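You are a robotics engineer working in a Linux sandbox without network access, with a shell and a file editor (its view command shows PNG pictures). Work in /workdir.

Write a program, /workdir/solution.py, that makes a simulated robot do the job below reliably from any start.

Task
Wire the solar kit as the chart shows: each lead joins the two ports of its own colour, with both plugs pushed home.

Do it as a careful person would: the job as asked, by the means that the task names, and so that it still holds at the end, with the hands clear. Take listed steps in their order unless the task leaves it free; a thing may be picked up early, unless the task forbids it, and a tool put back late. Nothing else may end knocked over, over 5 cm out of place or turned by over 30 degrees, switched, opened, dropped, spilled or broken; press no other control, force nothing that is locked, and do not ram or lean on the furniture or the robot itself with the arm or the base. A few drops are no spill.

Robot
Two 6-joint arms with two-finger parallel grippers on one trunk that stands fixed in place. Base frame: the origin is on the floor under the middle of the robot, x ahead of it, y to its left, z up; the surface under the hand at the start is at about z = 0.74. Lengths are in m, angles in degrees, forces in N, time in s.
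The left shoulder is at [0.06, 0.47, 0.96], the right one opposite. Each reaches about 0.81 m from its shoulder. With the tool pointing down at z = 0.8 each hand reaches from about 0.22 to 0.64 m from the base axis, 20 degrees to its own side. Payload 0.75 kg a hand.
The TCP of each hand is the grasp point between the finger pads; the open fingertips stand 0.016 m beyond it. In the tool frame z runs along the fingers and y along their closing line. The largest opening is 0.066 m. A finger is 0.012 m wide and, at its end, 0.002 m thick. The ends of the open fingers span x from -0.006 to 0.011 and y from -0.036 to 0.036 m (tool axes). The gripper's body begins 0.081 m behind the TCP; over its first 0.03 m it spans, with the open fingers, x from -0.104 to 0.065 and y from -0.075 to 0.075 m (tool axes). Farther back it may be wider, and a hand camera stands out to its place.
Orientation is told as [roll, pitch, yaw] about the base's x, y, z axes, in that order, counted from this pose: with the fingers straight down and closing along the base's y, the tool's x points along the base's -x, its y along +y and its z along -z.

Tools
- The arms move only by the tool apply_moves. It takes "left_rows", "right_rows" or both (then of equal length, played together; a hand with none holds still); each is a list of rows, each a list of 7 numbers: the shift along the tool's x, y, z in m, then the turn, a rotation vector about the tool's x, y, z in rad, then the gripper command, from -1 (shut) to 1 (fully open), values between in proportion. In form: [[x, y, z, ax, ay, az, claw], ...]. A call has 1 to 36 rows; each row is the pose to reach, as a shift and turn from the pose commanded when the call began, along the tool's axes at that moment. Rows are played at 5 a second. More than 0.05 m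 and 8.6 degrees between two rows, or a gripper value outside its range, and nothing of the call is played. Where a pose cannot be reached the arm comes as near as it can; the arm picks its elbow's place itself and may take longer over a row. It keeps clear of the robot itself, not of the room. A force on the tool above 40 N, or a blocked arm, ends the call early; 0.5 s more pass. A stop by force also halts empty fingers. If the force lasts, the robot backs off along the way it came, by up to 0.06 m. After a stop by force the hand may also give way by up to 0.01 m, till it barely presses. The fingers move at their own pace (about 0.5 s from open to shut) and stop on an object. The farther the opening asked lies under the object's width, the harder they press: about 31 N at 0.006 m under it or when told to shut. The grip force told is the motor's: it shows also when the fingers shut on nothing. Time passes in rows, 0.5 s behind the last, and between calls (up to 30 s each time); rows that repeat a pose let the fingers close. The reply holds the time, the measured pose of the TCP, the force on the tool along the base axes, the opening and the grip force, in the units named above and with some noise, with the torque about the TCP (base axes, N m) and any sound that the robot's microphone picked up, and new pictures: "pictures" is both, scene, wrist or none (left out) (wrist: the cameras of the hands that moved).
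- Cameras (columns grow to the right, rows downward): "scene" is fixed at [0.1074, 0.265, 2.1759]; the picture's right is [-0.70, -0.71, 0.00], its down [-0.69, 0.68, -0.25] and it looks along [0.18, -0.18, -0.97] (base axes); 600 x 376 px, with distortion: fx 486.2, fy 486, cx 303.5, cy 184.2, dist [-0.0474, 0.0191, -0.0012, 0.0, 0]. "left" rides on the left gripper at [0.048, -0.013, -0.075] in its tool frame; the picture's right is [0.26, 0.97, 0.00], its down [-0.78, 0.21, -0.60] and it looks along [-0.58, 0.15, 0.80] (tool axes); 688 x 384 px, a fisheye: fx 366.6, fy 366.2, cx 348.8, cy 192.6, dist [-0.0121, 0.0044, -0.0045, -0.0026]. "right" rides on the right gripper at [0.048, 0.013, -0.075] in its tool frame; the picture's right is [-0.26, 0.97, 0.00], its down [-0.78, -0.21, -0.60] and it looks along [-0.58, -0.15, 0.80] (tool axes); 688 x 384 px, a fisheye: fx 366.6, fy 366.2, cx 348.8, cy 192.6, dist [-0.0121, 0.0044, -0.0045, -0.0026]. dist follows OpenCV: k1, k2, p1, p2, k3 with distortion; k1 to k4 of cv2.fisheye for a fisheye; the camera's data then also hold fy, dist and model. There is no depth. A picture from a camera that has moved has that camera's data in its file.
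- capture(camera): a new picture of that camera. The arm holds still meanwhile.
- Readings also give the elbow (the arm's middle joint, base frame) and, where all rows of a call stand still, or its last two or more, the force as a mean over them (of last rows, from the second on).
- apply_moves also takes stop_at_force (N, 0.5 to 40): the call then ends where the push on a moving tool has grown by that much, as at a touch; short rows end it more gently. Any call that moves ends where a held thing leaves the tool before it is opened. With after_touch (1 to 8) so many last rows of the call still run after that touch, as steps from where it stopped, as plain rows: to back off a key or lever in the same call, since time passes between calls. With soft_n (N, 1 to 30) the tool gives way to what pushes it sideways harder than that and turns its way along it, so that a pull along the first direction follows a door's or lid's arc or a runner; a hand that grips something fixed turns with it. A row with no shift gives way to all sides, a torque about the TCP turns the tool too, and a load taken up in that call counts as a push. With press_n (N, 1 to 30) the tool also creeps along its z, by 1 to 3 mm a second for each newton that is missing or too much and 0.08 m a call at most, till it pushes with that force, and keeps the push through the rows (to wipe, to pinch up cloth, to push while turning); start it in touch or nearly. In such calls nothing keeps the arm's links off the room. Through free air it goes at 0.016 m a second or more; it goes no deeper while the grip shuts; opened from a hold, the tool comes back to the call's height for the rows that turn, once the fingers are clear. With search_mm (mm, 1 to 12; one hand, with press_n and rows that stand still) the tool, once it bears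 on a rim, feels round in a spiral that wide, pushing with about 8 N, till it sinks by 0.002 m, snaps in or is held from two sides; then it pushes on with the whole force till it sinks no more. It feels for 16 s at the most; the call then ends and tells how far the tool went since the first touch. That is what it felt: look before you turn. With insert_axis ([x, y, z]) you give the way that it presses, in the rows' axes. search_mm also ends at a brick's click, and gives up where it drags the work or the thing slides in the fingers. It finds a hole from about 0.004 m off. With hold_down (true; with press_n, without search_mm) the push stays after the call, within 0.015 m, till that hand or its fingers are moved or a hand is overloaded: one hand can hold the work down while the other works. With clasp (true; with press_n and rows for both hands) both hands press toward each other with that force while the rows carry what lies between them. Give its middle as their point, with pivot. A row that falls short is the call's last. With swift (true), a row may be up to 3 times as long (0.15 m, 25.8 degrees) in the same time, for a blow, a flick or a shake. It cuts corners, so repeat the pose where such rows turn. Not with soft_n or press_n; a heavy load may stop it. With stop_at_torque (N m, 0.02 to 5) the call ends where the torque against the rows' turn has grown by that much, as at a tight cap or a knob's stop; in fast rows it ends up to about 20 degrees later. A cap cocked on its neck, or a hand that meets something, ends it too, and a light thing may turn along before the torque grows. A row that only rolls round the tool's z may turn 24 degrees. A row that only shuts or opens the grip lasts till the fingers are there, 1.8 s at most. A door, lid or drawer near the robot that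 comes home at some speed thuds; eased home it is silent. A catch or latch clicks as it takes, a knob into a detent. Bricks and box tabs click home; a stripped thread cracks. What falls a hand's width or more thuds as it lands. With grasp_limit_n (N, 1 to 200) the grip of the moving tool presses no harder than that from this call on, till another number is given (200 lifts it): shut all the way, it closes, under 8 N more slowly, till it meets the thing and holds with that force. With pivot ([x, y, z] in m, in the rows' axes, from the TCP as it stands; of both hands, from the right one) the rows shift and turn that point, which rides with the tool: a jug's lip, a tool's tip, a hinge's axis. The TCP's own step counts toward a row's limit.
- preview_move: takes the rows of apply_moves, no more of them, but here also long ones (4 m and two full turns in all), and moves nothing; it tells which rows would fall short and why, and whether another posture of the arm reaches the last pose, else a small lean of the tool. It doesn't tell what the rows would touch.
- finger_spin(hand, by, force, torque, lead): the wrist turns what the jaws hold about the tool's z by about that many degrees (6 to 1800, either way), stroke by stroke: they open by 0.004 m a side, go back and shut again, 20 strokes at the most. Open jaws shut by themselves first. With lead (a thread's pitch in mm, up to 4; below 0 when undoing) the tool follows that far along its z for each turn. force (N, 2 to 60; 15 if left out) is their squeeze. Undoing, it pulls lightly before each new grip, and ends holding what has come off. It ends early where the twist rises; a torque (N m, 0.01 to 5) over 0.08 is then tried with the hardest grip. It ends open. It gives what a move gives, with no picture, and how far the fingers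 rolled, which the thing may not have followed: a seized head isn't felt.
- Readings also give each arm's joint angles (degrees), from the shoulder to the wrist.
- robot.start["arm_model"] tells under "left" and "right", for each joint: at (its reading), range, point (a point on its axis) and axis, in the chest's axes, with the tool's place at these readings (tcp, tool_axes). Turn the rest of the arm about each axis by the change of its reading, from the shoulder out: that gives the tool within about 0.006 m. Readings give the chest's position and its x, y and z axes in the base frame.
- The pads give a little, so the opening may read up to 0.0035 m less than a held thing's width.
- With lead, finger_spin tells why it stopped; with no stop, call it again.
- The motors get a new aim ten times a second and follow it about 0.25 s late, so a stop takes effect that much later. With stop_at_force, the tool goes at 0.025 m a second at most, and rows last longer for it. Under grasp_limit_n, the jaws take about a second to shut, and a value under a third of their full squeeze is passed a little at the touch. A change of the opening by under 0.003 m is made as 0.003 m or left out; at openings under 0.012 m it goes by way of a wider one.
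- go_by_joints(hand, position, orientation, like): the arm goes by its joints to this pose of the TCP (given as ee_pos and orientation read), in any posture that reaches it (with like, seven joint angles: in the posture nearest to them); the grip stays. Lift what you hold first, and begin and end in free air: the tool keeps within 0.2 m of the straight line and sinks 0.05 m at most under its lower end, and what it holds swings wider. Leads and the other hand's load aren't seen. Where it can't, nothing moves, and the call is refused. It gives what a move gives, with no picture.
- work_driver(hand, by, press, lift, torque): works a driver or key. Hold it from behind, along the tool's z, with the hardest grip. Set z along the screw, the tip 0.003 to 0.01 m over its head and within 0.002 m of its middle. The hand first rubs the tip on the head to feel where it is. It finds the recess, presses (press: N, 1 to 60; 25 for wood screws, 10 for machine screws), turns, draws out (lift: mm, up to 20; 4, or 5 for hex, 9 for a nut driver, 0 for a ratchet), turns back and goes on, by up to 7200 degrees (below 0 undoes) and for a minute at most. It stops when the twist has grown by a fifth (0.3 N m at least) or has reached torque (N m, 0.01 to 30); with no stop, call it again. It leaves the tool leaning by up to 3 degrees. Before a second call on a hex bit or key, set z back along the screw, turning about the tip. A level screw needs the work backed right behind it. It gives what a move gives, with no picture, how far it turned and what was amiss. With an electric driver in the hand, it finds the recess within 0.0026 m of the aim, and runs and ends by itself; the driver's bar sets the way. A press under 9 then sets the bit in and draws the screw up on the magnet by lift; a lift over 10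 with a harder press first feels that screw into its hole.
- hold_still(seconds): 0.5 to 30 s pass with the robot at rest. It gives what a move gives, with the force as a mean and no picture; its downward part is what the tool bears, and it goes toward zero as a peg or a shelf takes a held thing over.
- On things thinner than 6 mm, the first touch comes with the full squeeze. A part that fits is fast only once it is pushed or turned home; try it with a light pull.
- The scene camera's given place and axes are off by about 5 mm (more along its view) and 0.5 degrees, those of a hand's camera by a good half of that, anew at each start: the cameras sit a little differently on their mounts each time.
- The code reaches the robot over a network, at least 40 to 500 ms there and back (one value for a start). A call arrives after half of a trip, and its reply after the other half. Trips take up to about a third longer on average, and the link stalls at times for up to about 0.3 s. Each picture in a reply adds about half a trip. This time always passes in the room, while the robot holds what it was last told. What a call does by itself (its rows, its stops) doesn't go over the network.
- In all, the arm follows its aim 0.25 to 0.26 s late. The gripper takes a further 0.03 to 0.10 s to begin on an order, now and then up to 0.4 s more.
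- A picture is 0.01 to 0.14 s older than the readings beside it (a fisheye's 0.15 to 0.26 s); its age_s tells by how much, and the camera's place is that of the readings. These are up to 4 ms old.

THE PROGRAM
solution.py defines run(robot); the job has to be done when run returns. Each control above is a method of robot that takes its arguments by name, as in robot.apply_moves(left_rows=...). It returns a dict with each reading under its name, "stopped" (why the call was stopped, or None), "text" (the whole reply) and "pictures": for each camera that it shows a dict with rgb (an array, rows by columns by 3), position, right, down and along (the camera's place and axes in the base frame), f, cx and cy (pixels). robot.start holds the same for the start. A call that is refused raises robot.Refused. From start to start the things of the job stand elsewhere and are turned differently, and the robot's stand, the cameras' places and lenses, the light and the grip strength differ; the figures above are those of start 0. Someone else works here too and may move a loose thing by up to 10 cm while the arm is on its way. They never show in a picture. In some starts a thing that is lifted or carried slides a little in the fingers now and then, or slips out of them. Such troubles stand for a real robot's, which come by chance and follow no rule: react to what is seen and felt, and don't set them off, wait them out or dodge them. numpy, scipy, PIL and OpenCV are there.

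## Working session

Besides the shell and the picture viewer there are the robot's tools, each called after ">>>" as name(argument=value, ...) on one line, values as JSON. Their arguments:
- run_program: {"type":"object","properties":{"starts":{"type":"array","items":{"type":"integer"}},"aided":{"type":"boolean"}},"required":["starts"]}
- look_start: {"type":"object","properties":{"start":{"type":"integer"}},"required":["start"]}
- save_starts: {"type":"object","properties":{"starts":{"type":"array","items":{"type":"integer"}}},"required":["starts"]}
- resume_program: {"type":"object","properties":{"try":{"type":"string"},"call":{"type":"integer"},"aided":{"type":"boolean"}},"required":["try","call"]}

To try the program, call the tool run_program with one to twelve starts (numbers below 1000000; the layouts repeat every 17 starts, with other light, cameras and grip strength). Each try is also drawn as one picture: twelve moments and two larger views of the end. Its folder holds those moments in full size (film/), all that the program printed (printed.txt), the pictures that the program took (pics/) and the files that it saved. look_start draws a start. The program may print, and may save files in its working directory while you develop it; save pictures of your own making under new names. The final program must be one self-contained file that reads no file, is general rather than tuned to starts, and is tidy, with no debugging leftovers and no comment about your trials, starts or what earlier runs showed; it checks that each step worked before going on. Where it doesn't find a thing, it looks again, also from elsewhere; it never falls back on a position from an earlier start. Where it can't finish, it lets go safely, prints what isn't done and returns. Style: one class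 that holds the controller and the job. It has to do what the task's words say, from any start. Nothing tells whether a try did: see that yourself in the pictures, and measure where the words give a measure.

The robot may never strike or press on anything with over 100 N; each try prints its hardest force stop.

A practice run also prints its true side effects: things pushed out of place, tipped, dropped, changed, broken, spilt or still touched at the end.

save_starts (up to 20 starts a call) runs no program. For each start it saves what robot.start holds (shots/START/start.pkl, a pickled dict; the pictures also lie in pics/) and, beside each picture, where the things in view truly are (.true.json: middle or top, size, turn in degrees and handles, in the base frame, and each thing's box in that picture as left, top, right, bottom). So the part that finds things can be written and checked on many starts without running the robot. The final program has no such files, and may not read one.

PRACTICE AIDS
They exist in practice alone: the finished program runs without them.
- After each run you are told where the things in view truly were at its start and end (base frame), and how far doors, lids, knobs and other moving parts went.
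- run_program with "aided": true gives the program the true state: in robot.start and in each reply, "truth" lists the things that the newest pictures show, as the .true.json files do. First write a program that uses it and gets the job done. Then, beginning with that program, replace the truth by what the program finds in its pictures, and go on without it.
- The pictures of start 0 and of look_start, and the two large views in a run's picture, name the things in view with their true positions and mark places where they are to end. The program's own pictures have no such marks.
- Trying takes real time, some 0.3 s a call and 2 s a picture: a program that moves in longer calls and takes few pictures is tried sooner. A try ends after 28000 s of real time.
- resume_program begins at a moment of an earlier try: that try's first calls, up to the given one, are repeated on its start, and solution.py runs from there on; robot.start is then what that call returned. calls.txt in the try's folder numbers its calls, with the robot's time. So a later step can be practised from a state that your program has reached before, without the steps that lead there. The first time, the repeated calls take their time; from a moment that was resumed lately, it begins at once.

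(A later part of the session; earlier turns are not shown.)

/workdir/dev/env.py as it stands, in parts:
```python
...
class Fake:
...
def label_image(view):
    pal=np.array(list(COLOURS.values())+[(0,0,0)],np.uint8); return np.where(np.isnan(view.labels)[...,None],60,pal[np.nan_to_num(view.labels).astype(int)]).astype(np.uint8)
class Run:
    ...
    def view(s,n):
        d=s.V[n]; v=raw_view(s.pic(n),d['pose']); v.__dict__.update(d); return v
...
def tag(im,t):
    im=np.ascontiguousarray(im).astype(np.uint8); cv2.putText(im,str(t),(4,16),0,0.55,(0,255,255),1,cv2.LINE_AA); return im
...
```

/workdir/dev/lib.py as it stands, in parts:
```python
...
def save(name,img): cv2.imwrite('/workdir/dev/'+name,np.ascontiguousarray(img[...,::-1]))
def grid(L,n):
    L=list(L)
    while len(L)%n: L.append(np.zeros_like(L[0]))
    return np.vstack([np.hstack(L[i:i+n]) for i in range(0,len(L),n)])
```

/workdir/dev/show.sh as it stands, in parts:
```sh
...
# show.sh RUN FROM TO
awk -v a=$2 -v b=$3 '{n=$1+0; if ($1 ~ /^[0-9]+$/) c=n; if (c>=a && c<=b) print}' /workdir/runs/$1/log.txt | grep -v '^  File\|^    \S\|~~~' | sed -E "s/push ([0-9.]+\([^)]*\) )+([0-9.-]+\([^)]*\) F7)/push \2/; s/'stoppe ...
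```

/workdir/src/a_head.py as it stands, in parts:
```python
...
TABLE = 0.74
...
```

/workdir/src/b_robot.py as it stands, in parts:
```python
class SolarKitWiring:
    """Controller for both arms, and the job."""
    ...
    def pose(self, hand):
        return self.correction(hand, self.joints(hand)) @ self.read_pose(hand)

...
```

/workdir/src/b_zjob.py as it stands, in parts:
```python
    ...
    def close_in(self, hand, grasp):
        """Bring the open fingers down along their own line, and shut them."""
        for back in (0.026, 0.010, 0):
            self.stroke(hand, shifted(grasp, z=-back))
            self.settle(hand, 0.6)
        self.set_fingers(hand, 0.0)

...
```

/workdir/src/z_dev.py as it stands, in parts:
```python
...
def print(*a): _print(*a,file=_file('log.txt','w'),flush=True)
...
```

```bash
cd /workdir && for r in 018_start11 018_start32; do echo == $r; grep -v sweep runs/$r/log.txt | cut -c1-150 | sed 's/set_fingers/sf/; s/stopped in row/row/'; done; cat dev/scenes.py dev/seq.py
```

```text
== 018_start11
Fri Jan  1 23:38:57 2027
 21    28 CAL 45 [534.4   0.  782. ] -0.19 yel382/4 red274/4 whi182/2 yel105/4 red68/4 whi32/3 ora-4/3 gre-40/2 blu-76/3 pur-112/2 ora-179/2 gre-259/4
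 35    43 CARRY left red at [276. -43.] -31 len 242 to [226. 485.] worth 10.0/-23.8
 42    64      sf l P[279. -43. 758.] miss[-2.5  2.8 -4.2] F[ 3. -5.  8.] op 1.9 
 49    89      sf l P[223. 484. 760.] miss[ 3.1  1.3 -3.7] F[-6.  1. 19.] op 22.6 
 64   106 CARRY right white at [ 225. -139.] 28 len 242 to [223. -18.] worth 6.1/-27.8
 69   121      close_in r P[ 237. -159.  755.] miss[-2.5  5.4 -8.7] F[-0. -2.  2.] op 19.8 ['row 2 (right hand): force 40 N ']
the right hand was stopped on its way
 83   137 CARRY right white at [ 238. -149.] 35 len 242 to [229. -15.] worth 6.4/-29.1
 90   156      sf r P[ 253. -154.  756.] miss[-1.9  0.3 -5. ] F[ 1. -5. 20.] op 2.8 
 97   177      sf r P[229. -19. 758.] miss[-0.5  3.9 -6.3] F[ -4. -14.  18.] op 22.0 
112   194 CARRY right orange at [ 265. -388.] -12 len 242 to [ 224. -125.] worth 10.0/24.0
119   211      sf r P[ 266. -386.  756.] miss[-0.  -0.1 -2.3] F[ 0. -0.  6.] op 2.2 ['row 1 (right hand): force 42 N ']
126   232      sf r P[ 219. -126.  760.] miss[ 4.5  1.  -3.7] F[-6. -5. 13.] op 23.6 
141   247 CARRY right purple at [221. 143.] -2 len 242 to [ 230. -498.] worth -5.1/22.5
148   266      sf r P[241. 130. 756.] miss[-8.3 -0.7 -9.5] F[ 1.  4. -1.] op 10.9 ['row 1 (right hand): force 42 N ']
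the fingers did not get the purple cord alone
149   268      sf r P[243. 130. 757.] miss[-10.2  -1.1 -10.8] F[ 4.  8. -1.] op 24.8 
164   285 CARRY right blue at [ 258. -371.] 18 len 242 to [ 222. -377.] worth 8.5/13.5
169   296      close_in r P[ 258. -382.  758.] miss[ 1.4  1.4 -6.4] F[-1. -0.  5.] op 19.8 ['row 2 (right hand): force 45 N ']
the right hand was stopped on its way
183   309 CARRY right purple at [215. 158.] -8 len 242 to [ 223. -499.] worth -11.7/15.8
189   322      sf r P[233. 147. 758.] miss[-12.9  -2.6 -10.1] F[ 5.  0. 12.] op 0.0 
the fingers did not get the purple cord alone
190   324      sf r P[223. 151. 763.] miss[ -3.2  -6.5 -15. ] F[ -3. -11.  16.] op 23.9 
205   338 CARRY right blue at [ 264. -384.] 25 len 242 to [ 223. -370.] worth 10.0/14.9
211   354      sf r P[ 266. -386.  756.] miss[-0.4 -0.4 -2.1] F[-1. -2. 24.] op 2.5 
218   374      sf r P[ 217. -371.  761.] miss[ 6.4  0.8 -4. ] F[-5. -2. 20.] op 22.0 
233   391 CARRY right purple at [216. 161.] -9 len 242 to [ 230. -497.] worth -40.4/-12.7
239   406      sf r P[237. 150. 754.] miss[-8.3 -2.4 -8.2] F[ 2. -0. 11.] op 2.5 
246   431      sf r P[ 243. -489.  758.] miss[-12.4  -7.9  -7.2] F[ 0. -0.  0.] op 15.8 ['row 1 (right hand): force 50 N ']
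261   447 CARRY left red at [221. 466.] 6 len 242 to [225. 241.] worth 5.2/18.4
266   460      close_in l P[233. 468. 759.] miss[-4.5 -1.1 -6.2] F[ 0. -1.  9.] op 19.2 ['row 2 (left hand): force 46 N ']
the left hand was stopped on its way
280   473 CARRY left red at [231. 451.] 13 len 242 to [229. 230.] worth 8.0/20.3
286   489      close_in l P[244. 440. 756.] miss[-1.8  1.1 -5.2] F[-0. -2.  8.] op 19.8 ['row 2 (left hand): force 46 N ']
the left hand was stopped on its way
300   502 CARRY left red at [251. 520.] -18 len 242 to [231. 252.] worth 8.1/21.5
307   521      sf l P[267. 524. 756.] miss[-2.5 -0.2 -5. ] F[ 2.  0. 36.] op 2.5 
314   542      sf l P[227. 260. 756.] miss[ 4.1 -8.4 -3.4] F[ 2. -2. -3.] op 16.4 ['row 1 (left hand): force 53 N ']
329   559 CARRY right purple at [ 221. -470.] 18 len 242 to [ 224. -501.] worth 6.1/12.3
334   573      close_in r P[ 236. -481.  758.] miss[-4.1 -0.3 -7.7] F[ 1. -1.  8.] op 19.2 ['row 2 (right hand): force 51 N ']
the right hand was stopped on its way
348   588 CARRY right purple at [ 216. -435.] 3 len 242 to [ 228. -475.] worth 4.4/10.6
353   600      close_in r P[ 234. -420.  755.] miss[-4.4 -2.7 -8.7] F[3. 2. 4.] op 20.1 ['row 2 (right hand): force 49 N ']
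the right hand was stopped on its way
367   612 CARRY left white at [234.  10.] -25 len 242 to [222. 138.] worth 7.0/-19.3
374   632      sf l P[248.  26. 754.] miss[-3.9 -1.4 -7.9] F[-4. 15. 20.] op 2.5 
381   654      sf l P[216. 140. 759.] miss[ 6.8 -1.4 -5.4] F[-2.  9. 22.] op 22.3 
396   671 CARRY right orange at [ 231. -184.] -17 len 242 to [ 221. -113.] worth 5.7/-35.6
402   682      sf r P[ 240. -169.  756.] miss[-4.4 -1.1 -5.6] F[ 4.  2. 16.] op 2.8 
409   703      sf r P[ 218. -116.  760.] miss[ 2.9  3.7 -6.2] F[ -6. -13.  21.] op 22.3 
424   717 CARRY right green at [ 361. -154.] 68 len 242 to [ 223. -250.] worth 10.0/1.6
431   734      sf r P[ 364. -155.  756.] miss[-1.  -0.  -2.1] F[-1. -1. 11.] op 2.2 
438   754      sf r P[ 217. -250.  760.] miss[ 5.6  0.5 -3.6] F[-9. -6. 20.] op 22.6 
453   772 CARRY right orange at [280.  44.] -38 len 242 to [ 223. -125.] worth 10.0/-24.8
460   788      sf r P[289.  43. 755.] miss[-6.7  3.1 -1.3] F[ -5. -14.   8.] op 2.5 
467   808      sf r P[ 217. -127.  760.] miss[ 6.1  1.8 -3.5] F[ -7. -10.  18.] op 22.3 
482   824 CARRY right yellow at [ 520. -191.] 165 len 242 to [ 231. -496.] worth 0.1/-145.4
488   838      close_in r P[ 502. -172.  758.] miss[  5.   -6.5 -11.9] F[2. 3. 0.] op 20.1 ['row 3 (right hand): force 40 N ']
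the right hand was stopped on its way
502   851 CARRY right yellow at [ 514. -176.] 177 len 242 to [229. -16.] worth 4.6/-31.3
509   866      sf r P[ 496. -155.  758.] miss[  4.7  -8.  -12. ] F[4. 4. 0.] op 22.6 ['row 1 (right hand): force 55 N ']
the fingers did not get the yellow cord alone
510   867      sf r P[ 496. -155.  758.] miss[  4.5  -8.  -12.3] F[ 3.  4. -1.] op 25.4 
525   882 CARRY right yellow at [ 516. -171.] 177 len 242 to [228. -17.] worth 3.2/-34.2
532   897      sf r P[ 496. -148.  756.] miss[  8.3  -8.8 -10.1] F[-4. -3.  2.] op 4.7 ['row 1 (right hand): force 60 N ']
539   920      sf r P[226. -18. 757.] miss[ 2.2  1.7 -6.3] F[-2. -7. 13.] op 22.6 
541   922 CAL 45 [534.4   0.  782. ] -0.19 yel382/4 red274/4 whi182/2 yel105/4 red68/4 whi32/3 ora-4/3 gre-40/2 blu-76/3 pur-112/2 ora-179/2 gre-259/4
Fri Jan  1 23:57:45 2027 cpu 93 wired 0
== 018_start32
Fri Jan  1 23:38:56 2027
 21    30 CAL 55 [540.5   0.  782. ] -0.13 yel384/4 red276/5 whi184/2 yel107/5 red71/4 whi35/3 ora-1/4 gre-37/4 blu-73/5 pur-109/4 ora-176/2 gre-256/3
 35    47 CARRY right blue at [ 275. -278.] 1 len 242 to [ 227. -363.] worth 10.0/-16.4
 41    61      sf r P[ 275. -276.  756.] miss[-1.1  0.2 -2.1] F[ 2. -2. 14.] op 2.1 
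 48    83      sf r P[ 221. -361.  760.] miss[ 6.3 -1.6 -2. ] F[-2.  1. 13.] op 23.1 
 63    98 CARRY left green at [243. 471.] -32 len 242 to [229. 500.] worth 8.5/-30.9
 69   115      sf l P[254. 484. 756.] miss[-1.  -1.5 -5. ] F[-3. -1.  2.] op 13.6 ['row 1 (left hand): force 59 N ']
the fingers did not get the green cord alone
 70   116      sf l P[254. 483. 756.] miss[-1.3 -1.  -5.1] F[-4. -2.  3.] op 24.8 
 85   134 CARRY right blue at [ 219. -362.] -6 len 242 to [ 228. -361.] worth 5.2/-27.1
 90   147      close_in r P[ 231. -358.  759.] miss[-5.  -0.3 -6.5] F[4. 1. 4.] op 19.2 ['row 2 (right hand): force 40 N ']
the right hand was stopped on its way
104   162 CARRY right purple at [248. 118.] -0 len 242 to [ 227. -260.] worth 6.1/-36.0
111   184      sf r P[255. 106. 757.] miss[-5.  -3.  -6.8] F[ -7. -17.  10.] op 2.4 
118   208      sf r P[ 221. -260.  760.] miss[ 5.7  0.1 -6.4] F[-5. -5. 20.] op 22.4 
133   227 CARRY left white at [256. -49.] 26 len 242 to [230. 123.] worth 8.1/15.8
139   241      sf l P[259. -49. 755.] miss[-0.1 -1.2 -1.4] F[-5.  9.  8.] op 2.1 
146   262      sf l P[224. 120. 759.] miss[ 5.7  3.  -1.9] F[-6.  3. 13.] op 24.1 
161   278 CARRY right orange at [ 292. -529.] 28 len 242 to [ 228. -123.] worth 10.0/26.3
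167   292      sf r P[ 294. -526.  756.] miss[-2.4 -1.4 -1.6] F[-1.  1. 20.] op 2.4 
174   316      sf r P[ 220. -123.  760.] miss[ 7.7  0.1 -2.3] F[-4. -2. 10.] op 24.1 
189   331 CARRY right blue at [ 216. -329.] -25 len 242 to [ 231. -350.] worth 5.9/10.1
196   348      sf r P[ 229. -311.  755.] miss[-2.2 -4.4 -8.6] F[-3. -1.  3.] op 7.0 ['row 1 (right hand): force 48 N ']
the fingers did not get the blue cord alone
197   350      sf r P[ 229. -311.  755.] miss[-2.4 -4.  -8.6] F[1. 2. 0.] op 24.8 
212   366 CARRY right blue at [ 228. -314.] -33 len 242 to [ 231. -351.] worth 7.6/12.1
218   379      sf r P[ 243. -306.  756.] miss[-3.7  1.  -5.3] F[-2. -1. -0.] op 2.8 ['row 1 (right hand): force 44 N ']
225   401      sf r P[ 225. -348.  759.] miss[ 5.7 -3.  -6.1] F[-5.  6. 14.] op 22.4 
240   416 CARRY right purple at [ 227. -237.] -12 len 242 to [ 230. -470.] worth 6.6/19.2
246   428      sf r P[ 240. -219.  755.] miss[-3.8 -3.2 -8.5] F[ 5.  4. 26.] op 2.4 
253   452      sf r P[ 224. -468.  758.] miss[ 6.1 -2.7 -4.8] F[-11.   9.  19.] op 22.0 
268   467 CARRY left red at [238. 170.] -71 len 242 to [227.  12.] worth 8.5/-31.8
274   482      sf l P[253. 177. 756.] miss[-2.1 -1.5 -5.3] F[-2.  7. 21.] op 3.2 
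281   504      sf l P[226.  13. 759.] miss[ 1.1 -0.7 -1.9] F[-2.  6.  9.] op 24.1 
296   522 CARRY left white at [262. -40.] 38 len 242 to [230. 123.] worth 9.4/15.5
303   541      sf l P[266. -39. 759.] miss[-1.5  0.6 -4.7] F[-7. 14. 10.] op 2.8 
310   563      sf l P[230. 122. 759.] miss[-0.3  1.1 -1.8] F[-4.  4.  6.] op 24.5 
325   579 CARRY left green at [254. 482.] -39 len 242 to [230. 487.] worth 9.2/-30.2
331   593      sf l P[257. 483. 755.] miss[-1.3  1.  -1.1] F[ 3. -3. 16.] op 2.4 
338   614      sf l P[221. 487. 758.] miss[ 8.2  0.7 -1. ] F[-3.  4. 23.] op 22.4 
353   632 CARRY left yellow at [274. 308.] -14 len 242 to [229. 362.] worth 10.0/17.8
359   646      sf l P[274. 305. 756.] miss[-0.4  0.8 -1.6] F[-1. -0. 16.] op 2.4 
366   666      sf l P[224. 361. 759.] miss[ 4.4  1.9 -1.8] F[-4.  1. 17.] op 23.4 
381   682 CARRY left red at [213.  53.] -12 len 242 to [234. 258.] worth 4.6/17.8
387   700      close_in l P[229.  71. 755.] miss[-2.6 -6.1 -8.4] F[ 3. -2.  1.] op 19.2 ['row 2 (left hand): force 41 N ']
the left hand was stopped on its way
401   716 CARRY left red at [225.  65.] -18 len 242 to [235. 256.] worth 5.4/18.6
408   734      sf l P[240.  72. 756.] miss[-2.5 -0.  -5.1] F[ 1. -1. -0.] op 8.0 ['row 1 (left hand): force 40 N ']
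the fingers did not get the red cord alone
409   735      sf l P[239.  72. 756.] miss[-1.3 -0.2 -5.4] F[ 1. -1.  1.] op 25.2 
424   753 CARRY left red at [213.  26.] 1 len 242 to [232. 237.] worth 3.7/15.5
431   773      sf l P[229.  18. 757.] miss[-5.8  0.7 -6.1] F[ 2.  0. 12.] op 2.1 
438   795      sf l P[229. 233. 761.] miss[ 3.2  3.2 -6.2] F[-3.  0. 21.] op 23.1 
453   814 CARRY left green at [220. 461.] 7 len 242 to [230.   3.] worth 5.2/-15.9
459   832      close_in l P[230. 467. 758.] miss[-2.5 -1.1 -5.7] F[1. 0. 7.] op 19.2 ['row 2 (left hand): force 43 N ']
the left hand was stopped on its way
473   850 CARRY left green at [232. 444.] 15 len 242 to [234. -12.] worth 7.4/-13.7
479   864      close_in l P[245. 436. 755.] miss[-1.5 -1.1 -4.7] F[ 1. -1.  7.] op 19.9 ['row 2 (left hand): force 48 N ']
the left hand was stopped on its way
493   878 CARRY left green at [246. 437.] 20 len 242 to [237.  -9.] worth 8.5/-12.6
500   894      sf l P[260. 429. 755.] miss[ 0.1  4.6 -4.6] F[-0. -6. 33.] op 3.2 
507   918      sf l P[240.  -9. 757.] miss[-2.7  0.5 -3.8] F[-6. 10.  9.] op 24.5 
522   934 CAL 55 [540.5   0.  782. ] -0.13 yel384/4 red276/5 whi184/2 yel107/5 red71/4 whi35/3 ora-1/4 gre-37/4 blu-73/5 pur-109/4 ora-176/2 gre-256/3
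Fri Jan  1 23:57:16 2027 cpu 81 wired 0
# scenes.py RUN n1 n2 ... : ortho scene pictures nearest to these calls
exec(open('/workdir/dev/env.py').read())
R=Run(sys.argv[1]); S=R.scenes(); L=[]
for a in sys.argv[2:]:
    n=min(S,key=lambda s:abs(s-int(a))); L.append(tag(Cam(R.pic(n)).ortho(x=(0.17,0.58),y=(-0.56,0.56),res=0.0015),n))
save('o.png',grid(L,2))
exec(open('/workdir/dev/env.py').read())
R=Run(sys.argv[1]); S=R.scenes(); print(S)
a=int(sys.argv[2]); L=[tag(Cam(R.pic(n)).ortho(x=(0.15,0.58),y=(-0.68,0.62),res=0.0016),n) for n in S[a:a+12]]
save('o.png',grid(L,2))
```

```bash
cd /workdir && cat > dev/contact.py <<'EOF'
exec(open('/workdir/dev/env.py').read())
rows=[]
for name in sys.argv[1:]:
    R=Run(name); start=int(R.dir.split('start')[-1]); w=SolarKitWiring(Fake(start if start<37 else start%17)); w.errors=R.log['end']['errors']; w.face=R.log['end']['face']
    calls={c[2]['n']:c for c in R.log['calls']}
    for e in R.log['events']:
        if e['kind']!='carry': continue
        h=e['hand']
        for n in range(e['n']+1,e['n']+16):
            if n not in calls or calls[n][0]!='apply_moves': continue
            w.reading={**w.reading,**calls[n][2]}; P=w.pose(h); op=w.reading[h+'_opening']; F=np.array(w.reading[h+'_force'])
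            if P[2,3]>0.775 : continue
            if not(F[2]>13 or w.reading['stopped']): continue
            up=P[2,:3]; rows.append((start,h=='left',n,*P[:3,3],*up,op,F[2],bool(w.reading['stopped'])))
A=np.array(rows,float); np.save('/tmp/contact.npy',A)
ok=A[:,11]==0
def low(A,xp,xm,t): return A[:,5]+0.016*A[:,8]+np.minimum(xp*A[:,6],xm*A[:,6])-np.abs(A[:,7])*(A[:,9]/2+t)-TABLE
r=least_squares(lambda v:(low(A[ok],*v[:3])-v[3]+v[4]*A[ok,10])*1000,[0.006,-0.006,0.002,0,0],loss='soft_l1'); print(r.x*1000,r.fun.std())
L=low(A,0.006,-0.006,0.002)*1000
for a,l in zip(A,L): print('%2d %s %3d x%.0f y%4.0f lean %3.0f tilt %3.0f op %4.1f F %2.0f %s low %.1f'%(a[0],'rl'[int(a[1])],a[2],a[3]*1000,a[4]*1000,-np.degrees(np.arcsin(a[6])),np.degrees(np.arcsin(a[7])),a[9]*1000,a[10],'S' if a[11] else ' ',l))
EOF
python dev/contact.py 018_start4 018_start11 018_start26 018_start32 | awk 'NR==1 || NR%2==0' | head -90
```

```text
[ 9.9  -1.71  2.66 -0.3  -0.01] 0.7311778142498889
 4 r  61 x237 y   4 lean -30 tilt   0 op 18.9 F 17   low -3.1
 4 r  68 x248 y-494 lean -30 tilt   1 op  2.1 F 29   low -1.7
 4 l 118 x257 y 275 lean  15 tilt  -0 op 19.9 F 23   low -0.3
 4 l 146 x242 y 365 lean -15 tilt  12 op 19.3 F  3 S low -1.7
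11 r  69 x237 y-159 lean -30 tilt  -0 op 19.8 F  2 S low -1.8
11 r  90 x253 y-154 lean -15 tilt   0 op  2.8 F 20   low -1.4
11 r 118 x266 y-386 lean   0 tilt  -0 op 19.2 F 24   low 0.1
11 r 147 x241 y 129 lean -30 tilt  12 op 21.7 F 17   low -2.7
11 r 169 x258 y-382 lean  15 tilt   0 op 19.8 F  5 S low 1.2
11 r 190 x223 y 151 lean  29 tilt  24 op 23.9 F 16   low 1.9
11 r 211 x266 y-386 lean   0 tilt   0 op  2.5 F 24   low 0.1
11 r 238 x238 y 149 lean -30 tilt  13 op 21.1 F 14   low -2.8
11 r 246 x243 y-489 lean -28 tilt  13 op 15.8 F  0 S low -0.9
11 l 286 x244 y 440 lean -15 tilt   0 op 19.8 F  8 S low -1.3
11 l 307 x267 y 524 lean -15 tilt   0 op  2.5 F 36   low -1.4
11 l 314 x227 y 260 lean -23 tilt   8 op 16.4 F -3 S low -1.9
11 r 353 x234 y-420 lean -30 tilt  -0 op 20.1 F  4 S low -1.9
11 l 374 x248 y  26 lean -30 tilt  -0 op  2.5 F 20   low -2.6
11 r 401 x237 y-168 lean -14 tilt  12 op 19.2 F 20   low -1.3
11 r 409 x218 y-116 lean -12 tilt  33 op 22.3 F 21   low -1.5
11 r 467 x217 y-127 lean  -1 tilt  31 op 22.3 F 18   low -0.4
11 r 508 x494 y-157 lean -30 tilt -11 op 22.6 F 26   low -1.7
11 r 531 x496 y-149 lean -30 tilt -11 op 22.0 F 27   low -1.7
11 r 539 x226 y -18 lean -30 tilt -12 op 22.6 F 13   low -2.4
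26 r  60 x244 y  73 lean -15 tilt -12 op 18.5 F 15   low -0.2
26 r  68 x229 y-497 lean -18 tilt -21 op 13.5 F -1 S low 1.4
26 l 135 x258 y 326 lean  15 tilt  -0 op 19.9 F  6 S low 1.4
26 l 156 x266 y 326 lean  -0 tilt   0 op  2.5 F 30   low 0.8
26 l 185 x259 y 250 lean  -0 tilt  -0 op  2.3 F 18   low 0.7
26 l 213 x278 y-126 lean  31 tilt   0 op 20.0 F 15   low 2.0
26 l 220 x232 y 261 lean  27 tilt -30 op  2.0 F 26   low 2.2
26 r 240 x233 y-276 lean  29 tilt -12 op 20.0 F 23   low 4.0
26 r 260 x228 y-347 lean  14 tilt  24 op 19.0 F 18   low 1.5
26 r 281 x245 y-280 lean -15 tilt   0 op 20.4 F 30   low -0.4
26 r 288 x239 y-116 lean -24 tilt  17 op  2.3 F 16   low -0.4
26 r 310 x221 y-192 lean   0 tilt  24 op 18.7 F 28   low 0.8
26 r 312 x215 y-191 lean   0 tilt  25 op 22.2 F 33   low 0.6
26 r 333 x232 y-158 lean -28 tilt  12 op 19.1 F 30   low -0.7
26 r 340 x239 y-348 lean -17 tilt  22 op  2.7 F 22   low 0.4
26 r 362 x240 y-357 lean -15 tilt -11 op 19.8 F  2 S low -0.3
26 r 383 x250 y-359 lean   0 tilt   0 op  2.3 F 27   low 0.6
26 r 411 x231 y  16 lean   0 tilt  24 op 19.2 F 14   low 0.7
26 r 434 x235 y  44 lean -15 tilt  12 op 20.5 F 18   low -0.2
26 r 441 x241 y-239 lean -14 tilt  12 op  2.0 F 15   low 0.1
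32 r  41 x275 y-276 lean  -0 tilt  -0 op  2.1 F 14   low 0.1
32 l  69 x254 y 484 lean -15 tilt  -0 op 13.6 F  2 S low -1.4
32 r 118 x221 y-260 lean -11 tilt -33 op 22.4 F 20   low -1.2
32 r 167 x294 y-526 lean  -0 tilt  -0 op  2.4 F 20   low -0.5
32 r 196 x229 y-311 lean -30 tilt   0 op  7.0 F  3 S low -1.9
32 r 218 x243 y-306 lean -15 tilt  -0 op  2.8 F -0 S low -1.1
32 r 225 x225 y-348 lean -21 tilt  19 op 22.4 F 14   low -1.7
32 r 246 x240 y-219 lean -29 tilt  -0 op  2.4 F 26   low -2.0
32 r 253 x224 y-468 lean -23 tilt  14 op 22.0 F 19   low -2.1
32 l 274 x253 y 177 lean -15 tilt  -0 op  3.2 F 21   low -1.1
32 l 331 x257 y 483 lean   0 tilt  -0 op  2.4 F 16   low -1.0
32 l 358 x274 y 305 lean  -0 tilt  -0 op 19.6 F 14   low -0.3
32 l 366 x224 y 361 lean   2 tilt -21 op 23.4 F 17   low -0.5
32 l 407 x240 y  74 lean -15 tilt   0 op 17.8 F 20   low -1.5
32 l 430 x229 y  17 lean  13 tilt  24 op 19.2 F 16   low 0.3
32 l 459 x230 y 467 lean  -0 tilt  24 op 19.2 F  7 S low -1.0
32 l 499 x261 y 433 lean -15 tilt   0 op 19.6 F 35   low -1.9
```

```bash
cd /workdir && python dev/seq.py 018_start32 0
```

```text
[35, 63, 85, 104, 133, 161, 189, 212, 240, 268, 296, 325, 353, 381, 401, 424, 453, 473, 493, 522, 523]
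```

View /workdir/dev/o.png

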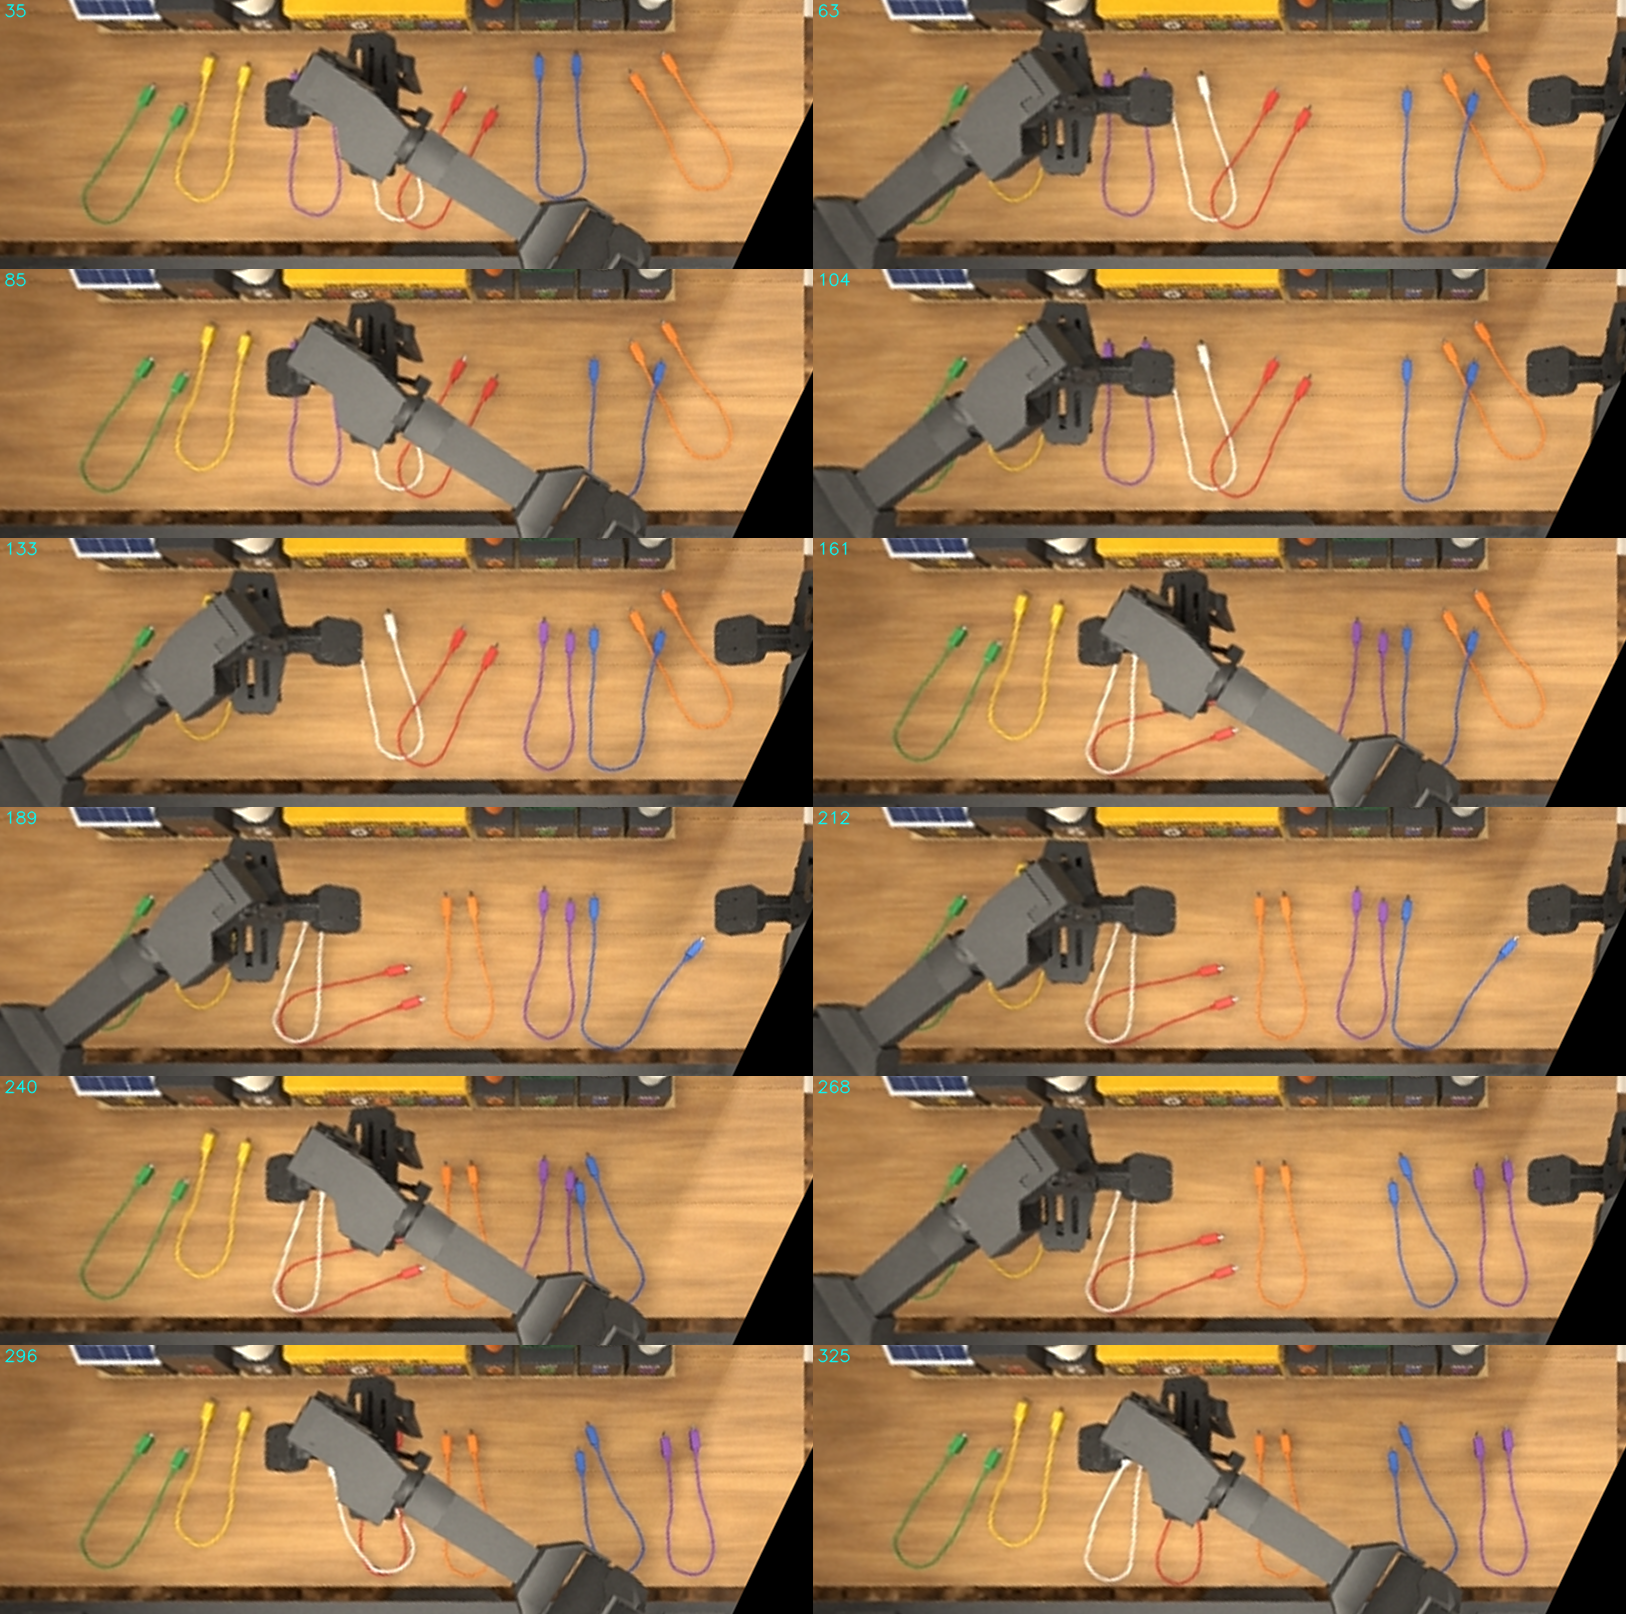

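```bash
cd /workdir && cat > dev/t.py <<'EOF'
exec(open('/workdir/dev/env.py').read())
R=Run('018_start4'); e=[e for e in R.log['events'] if e['kind']=='sweep']
L=[]
for n in e[1]['views']:
    v=R.view(n)
    if v.hand=='right' and v.pose[1,3]<-0.1: L+=[tag(v.rgb,'%d y%.2f'%(n,v.pose[1,3])),label_image(v)]
R=Run('018_start26'); n=[n for n in R.V if 83<n<92 and R.V[n]['caller']=='carry'][0]; v=R.view(n); L+=[tag(v.rgb,n),label_image(v)]
save('o.png',grid(L[-8:],2))
EOF
python dev/t.py
```

```text
(no output)
```

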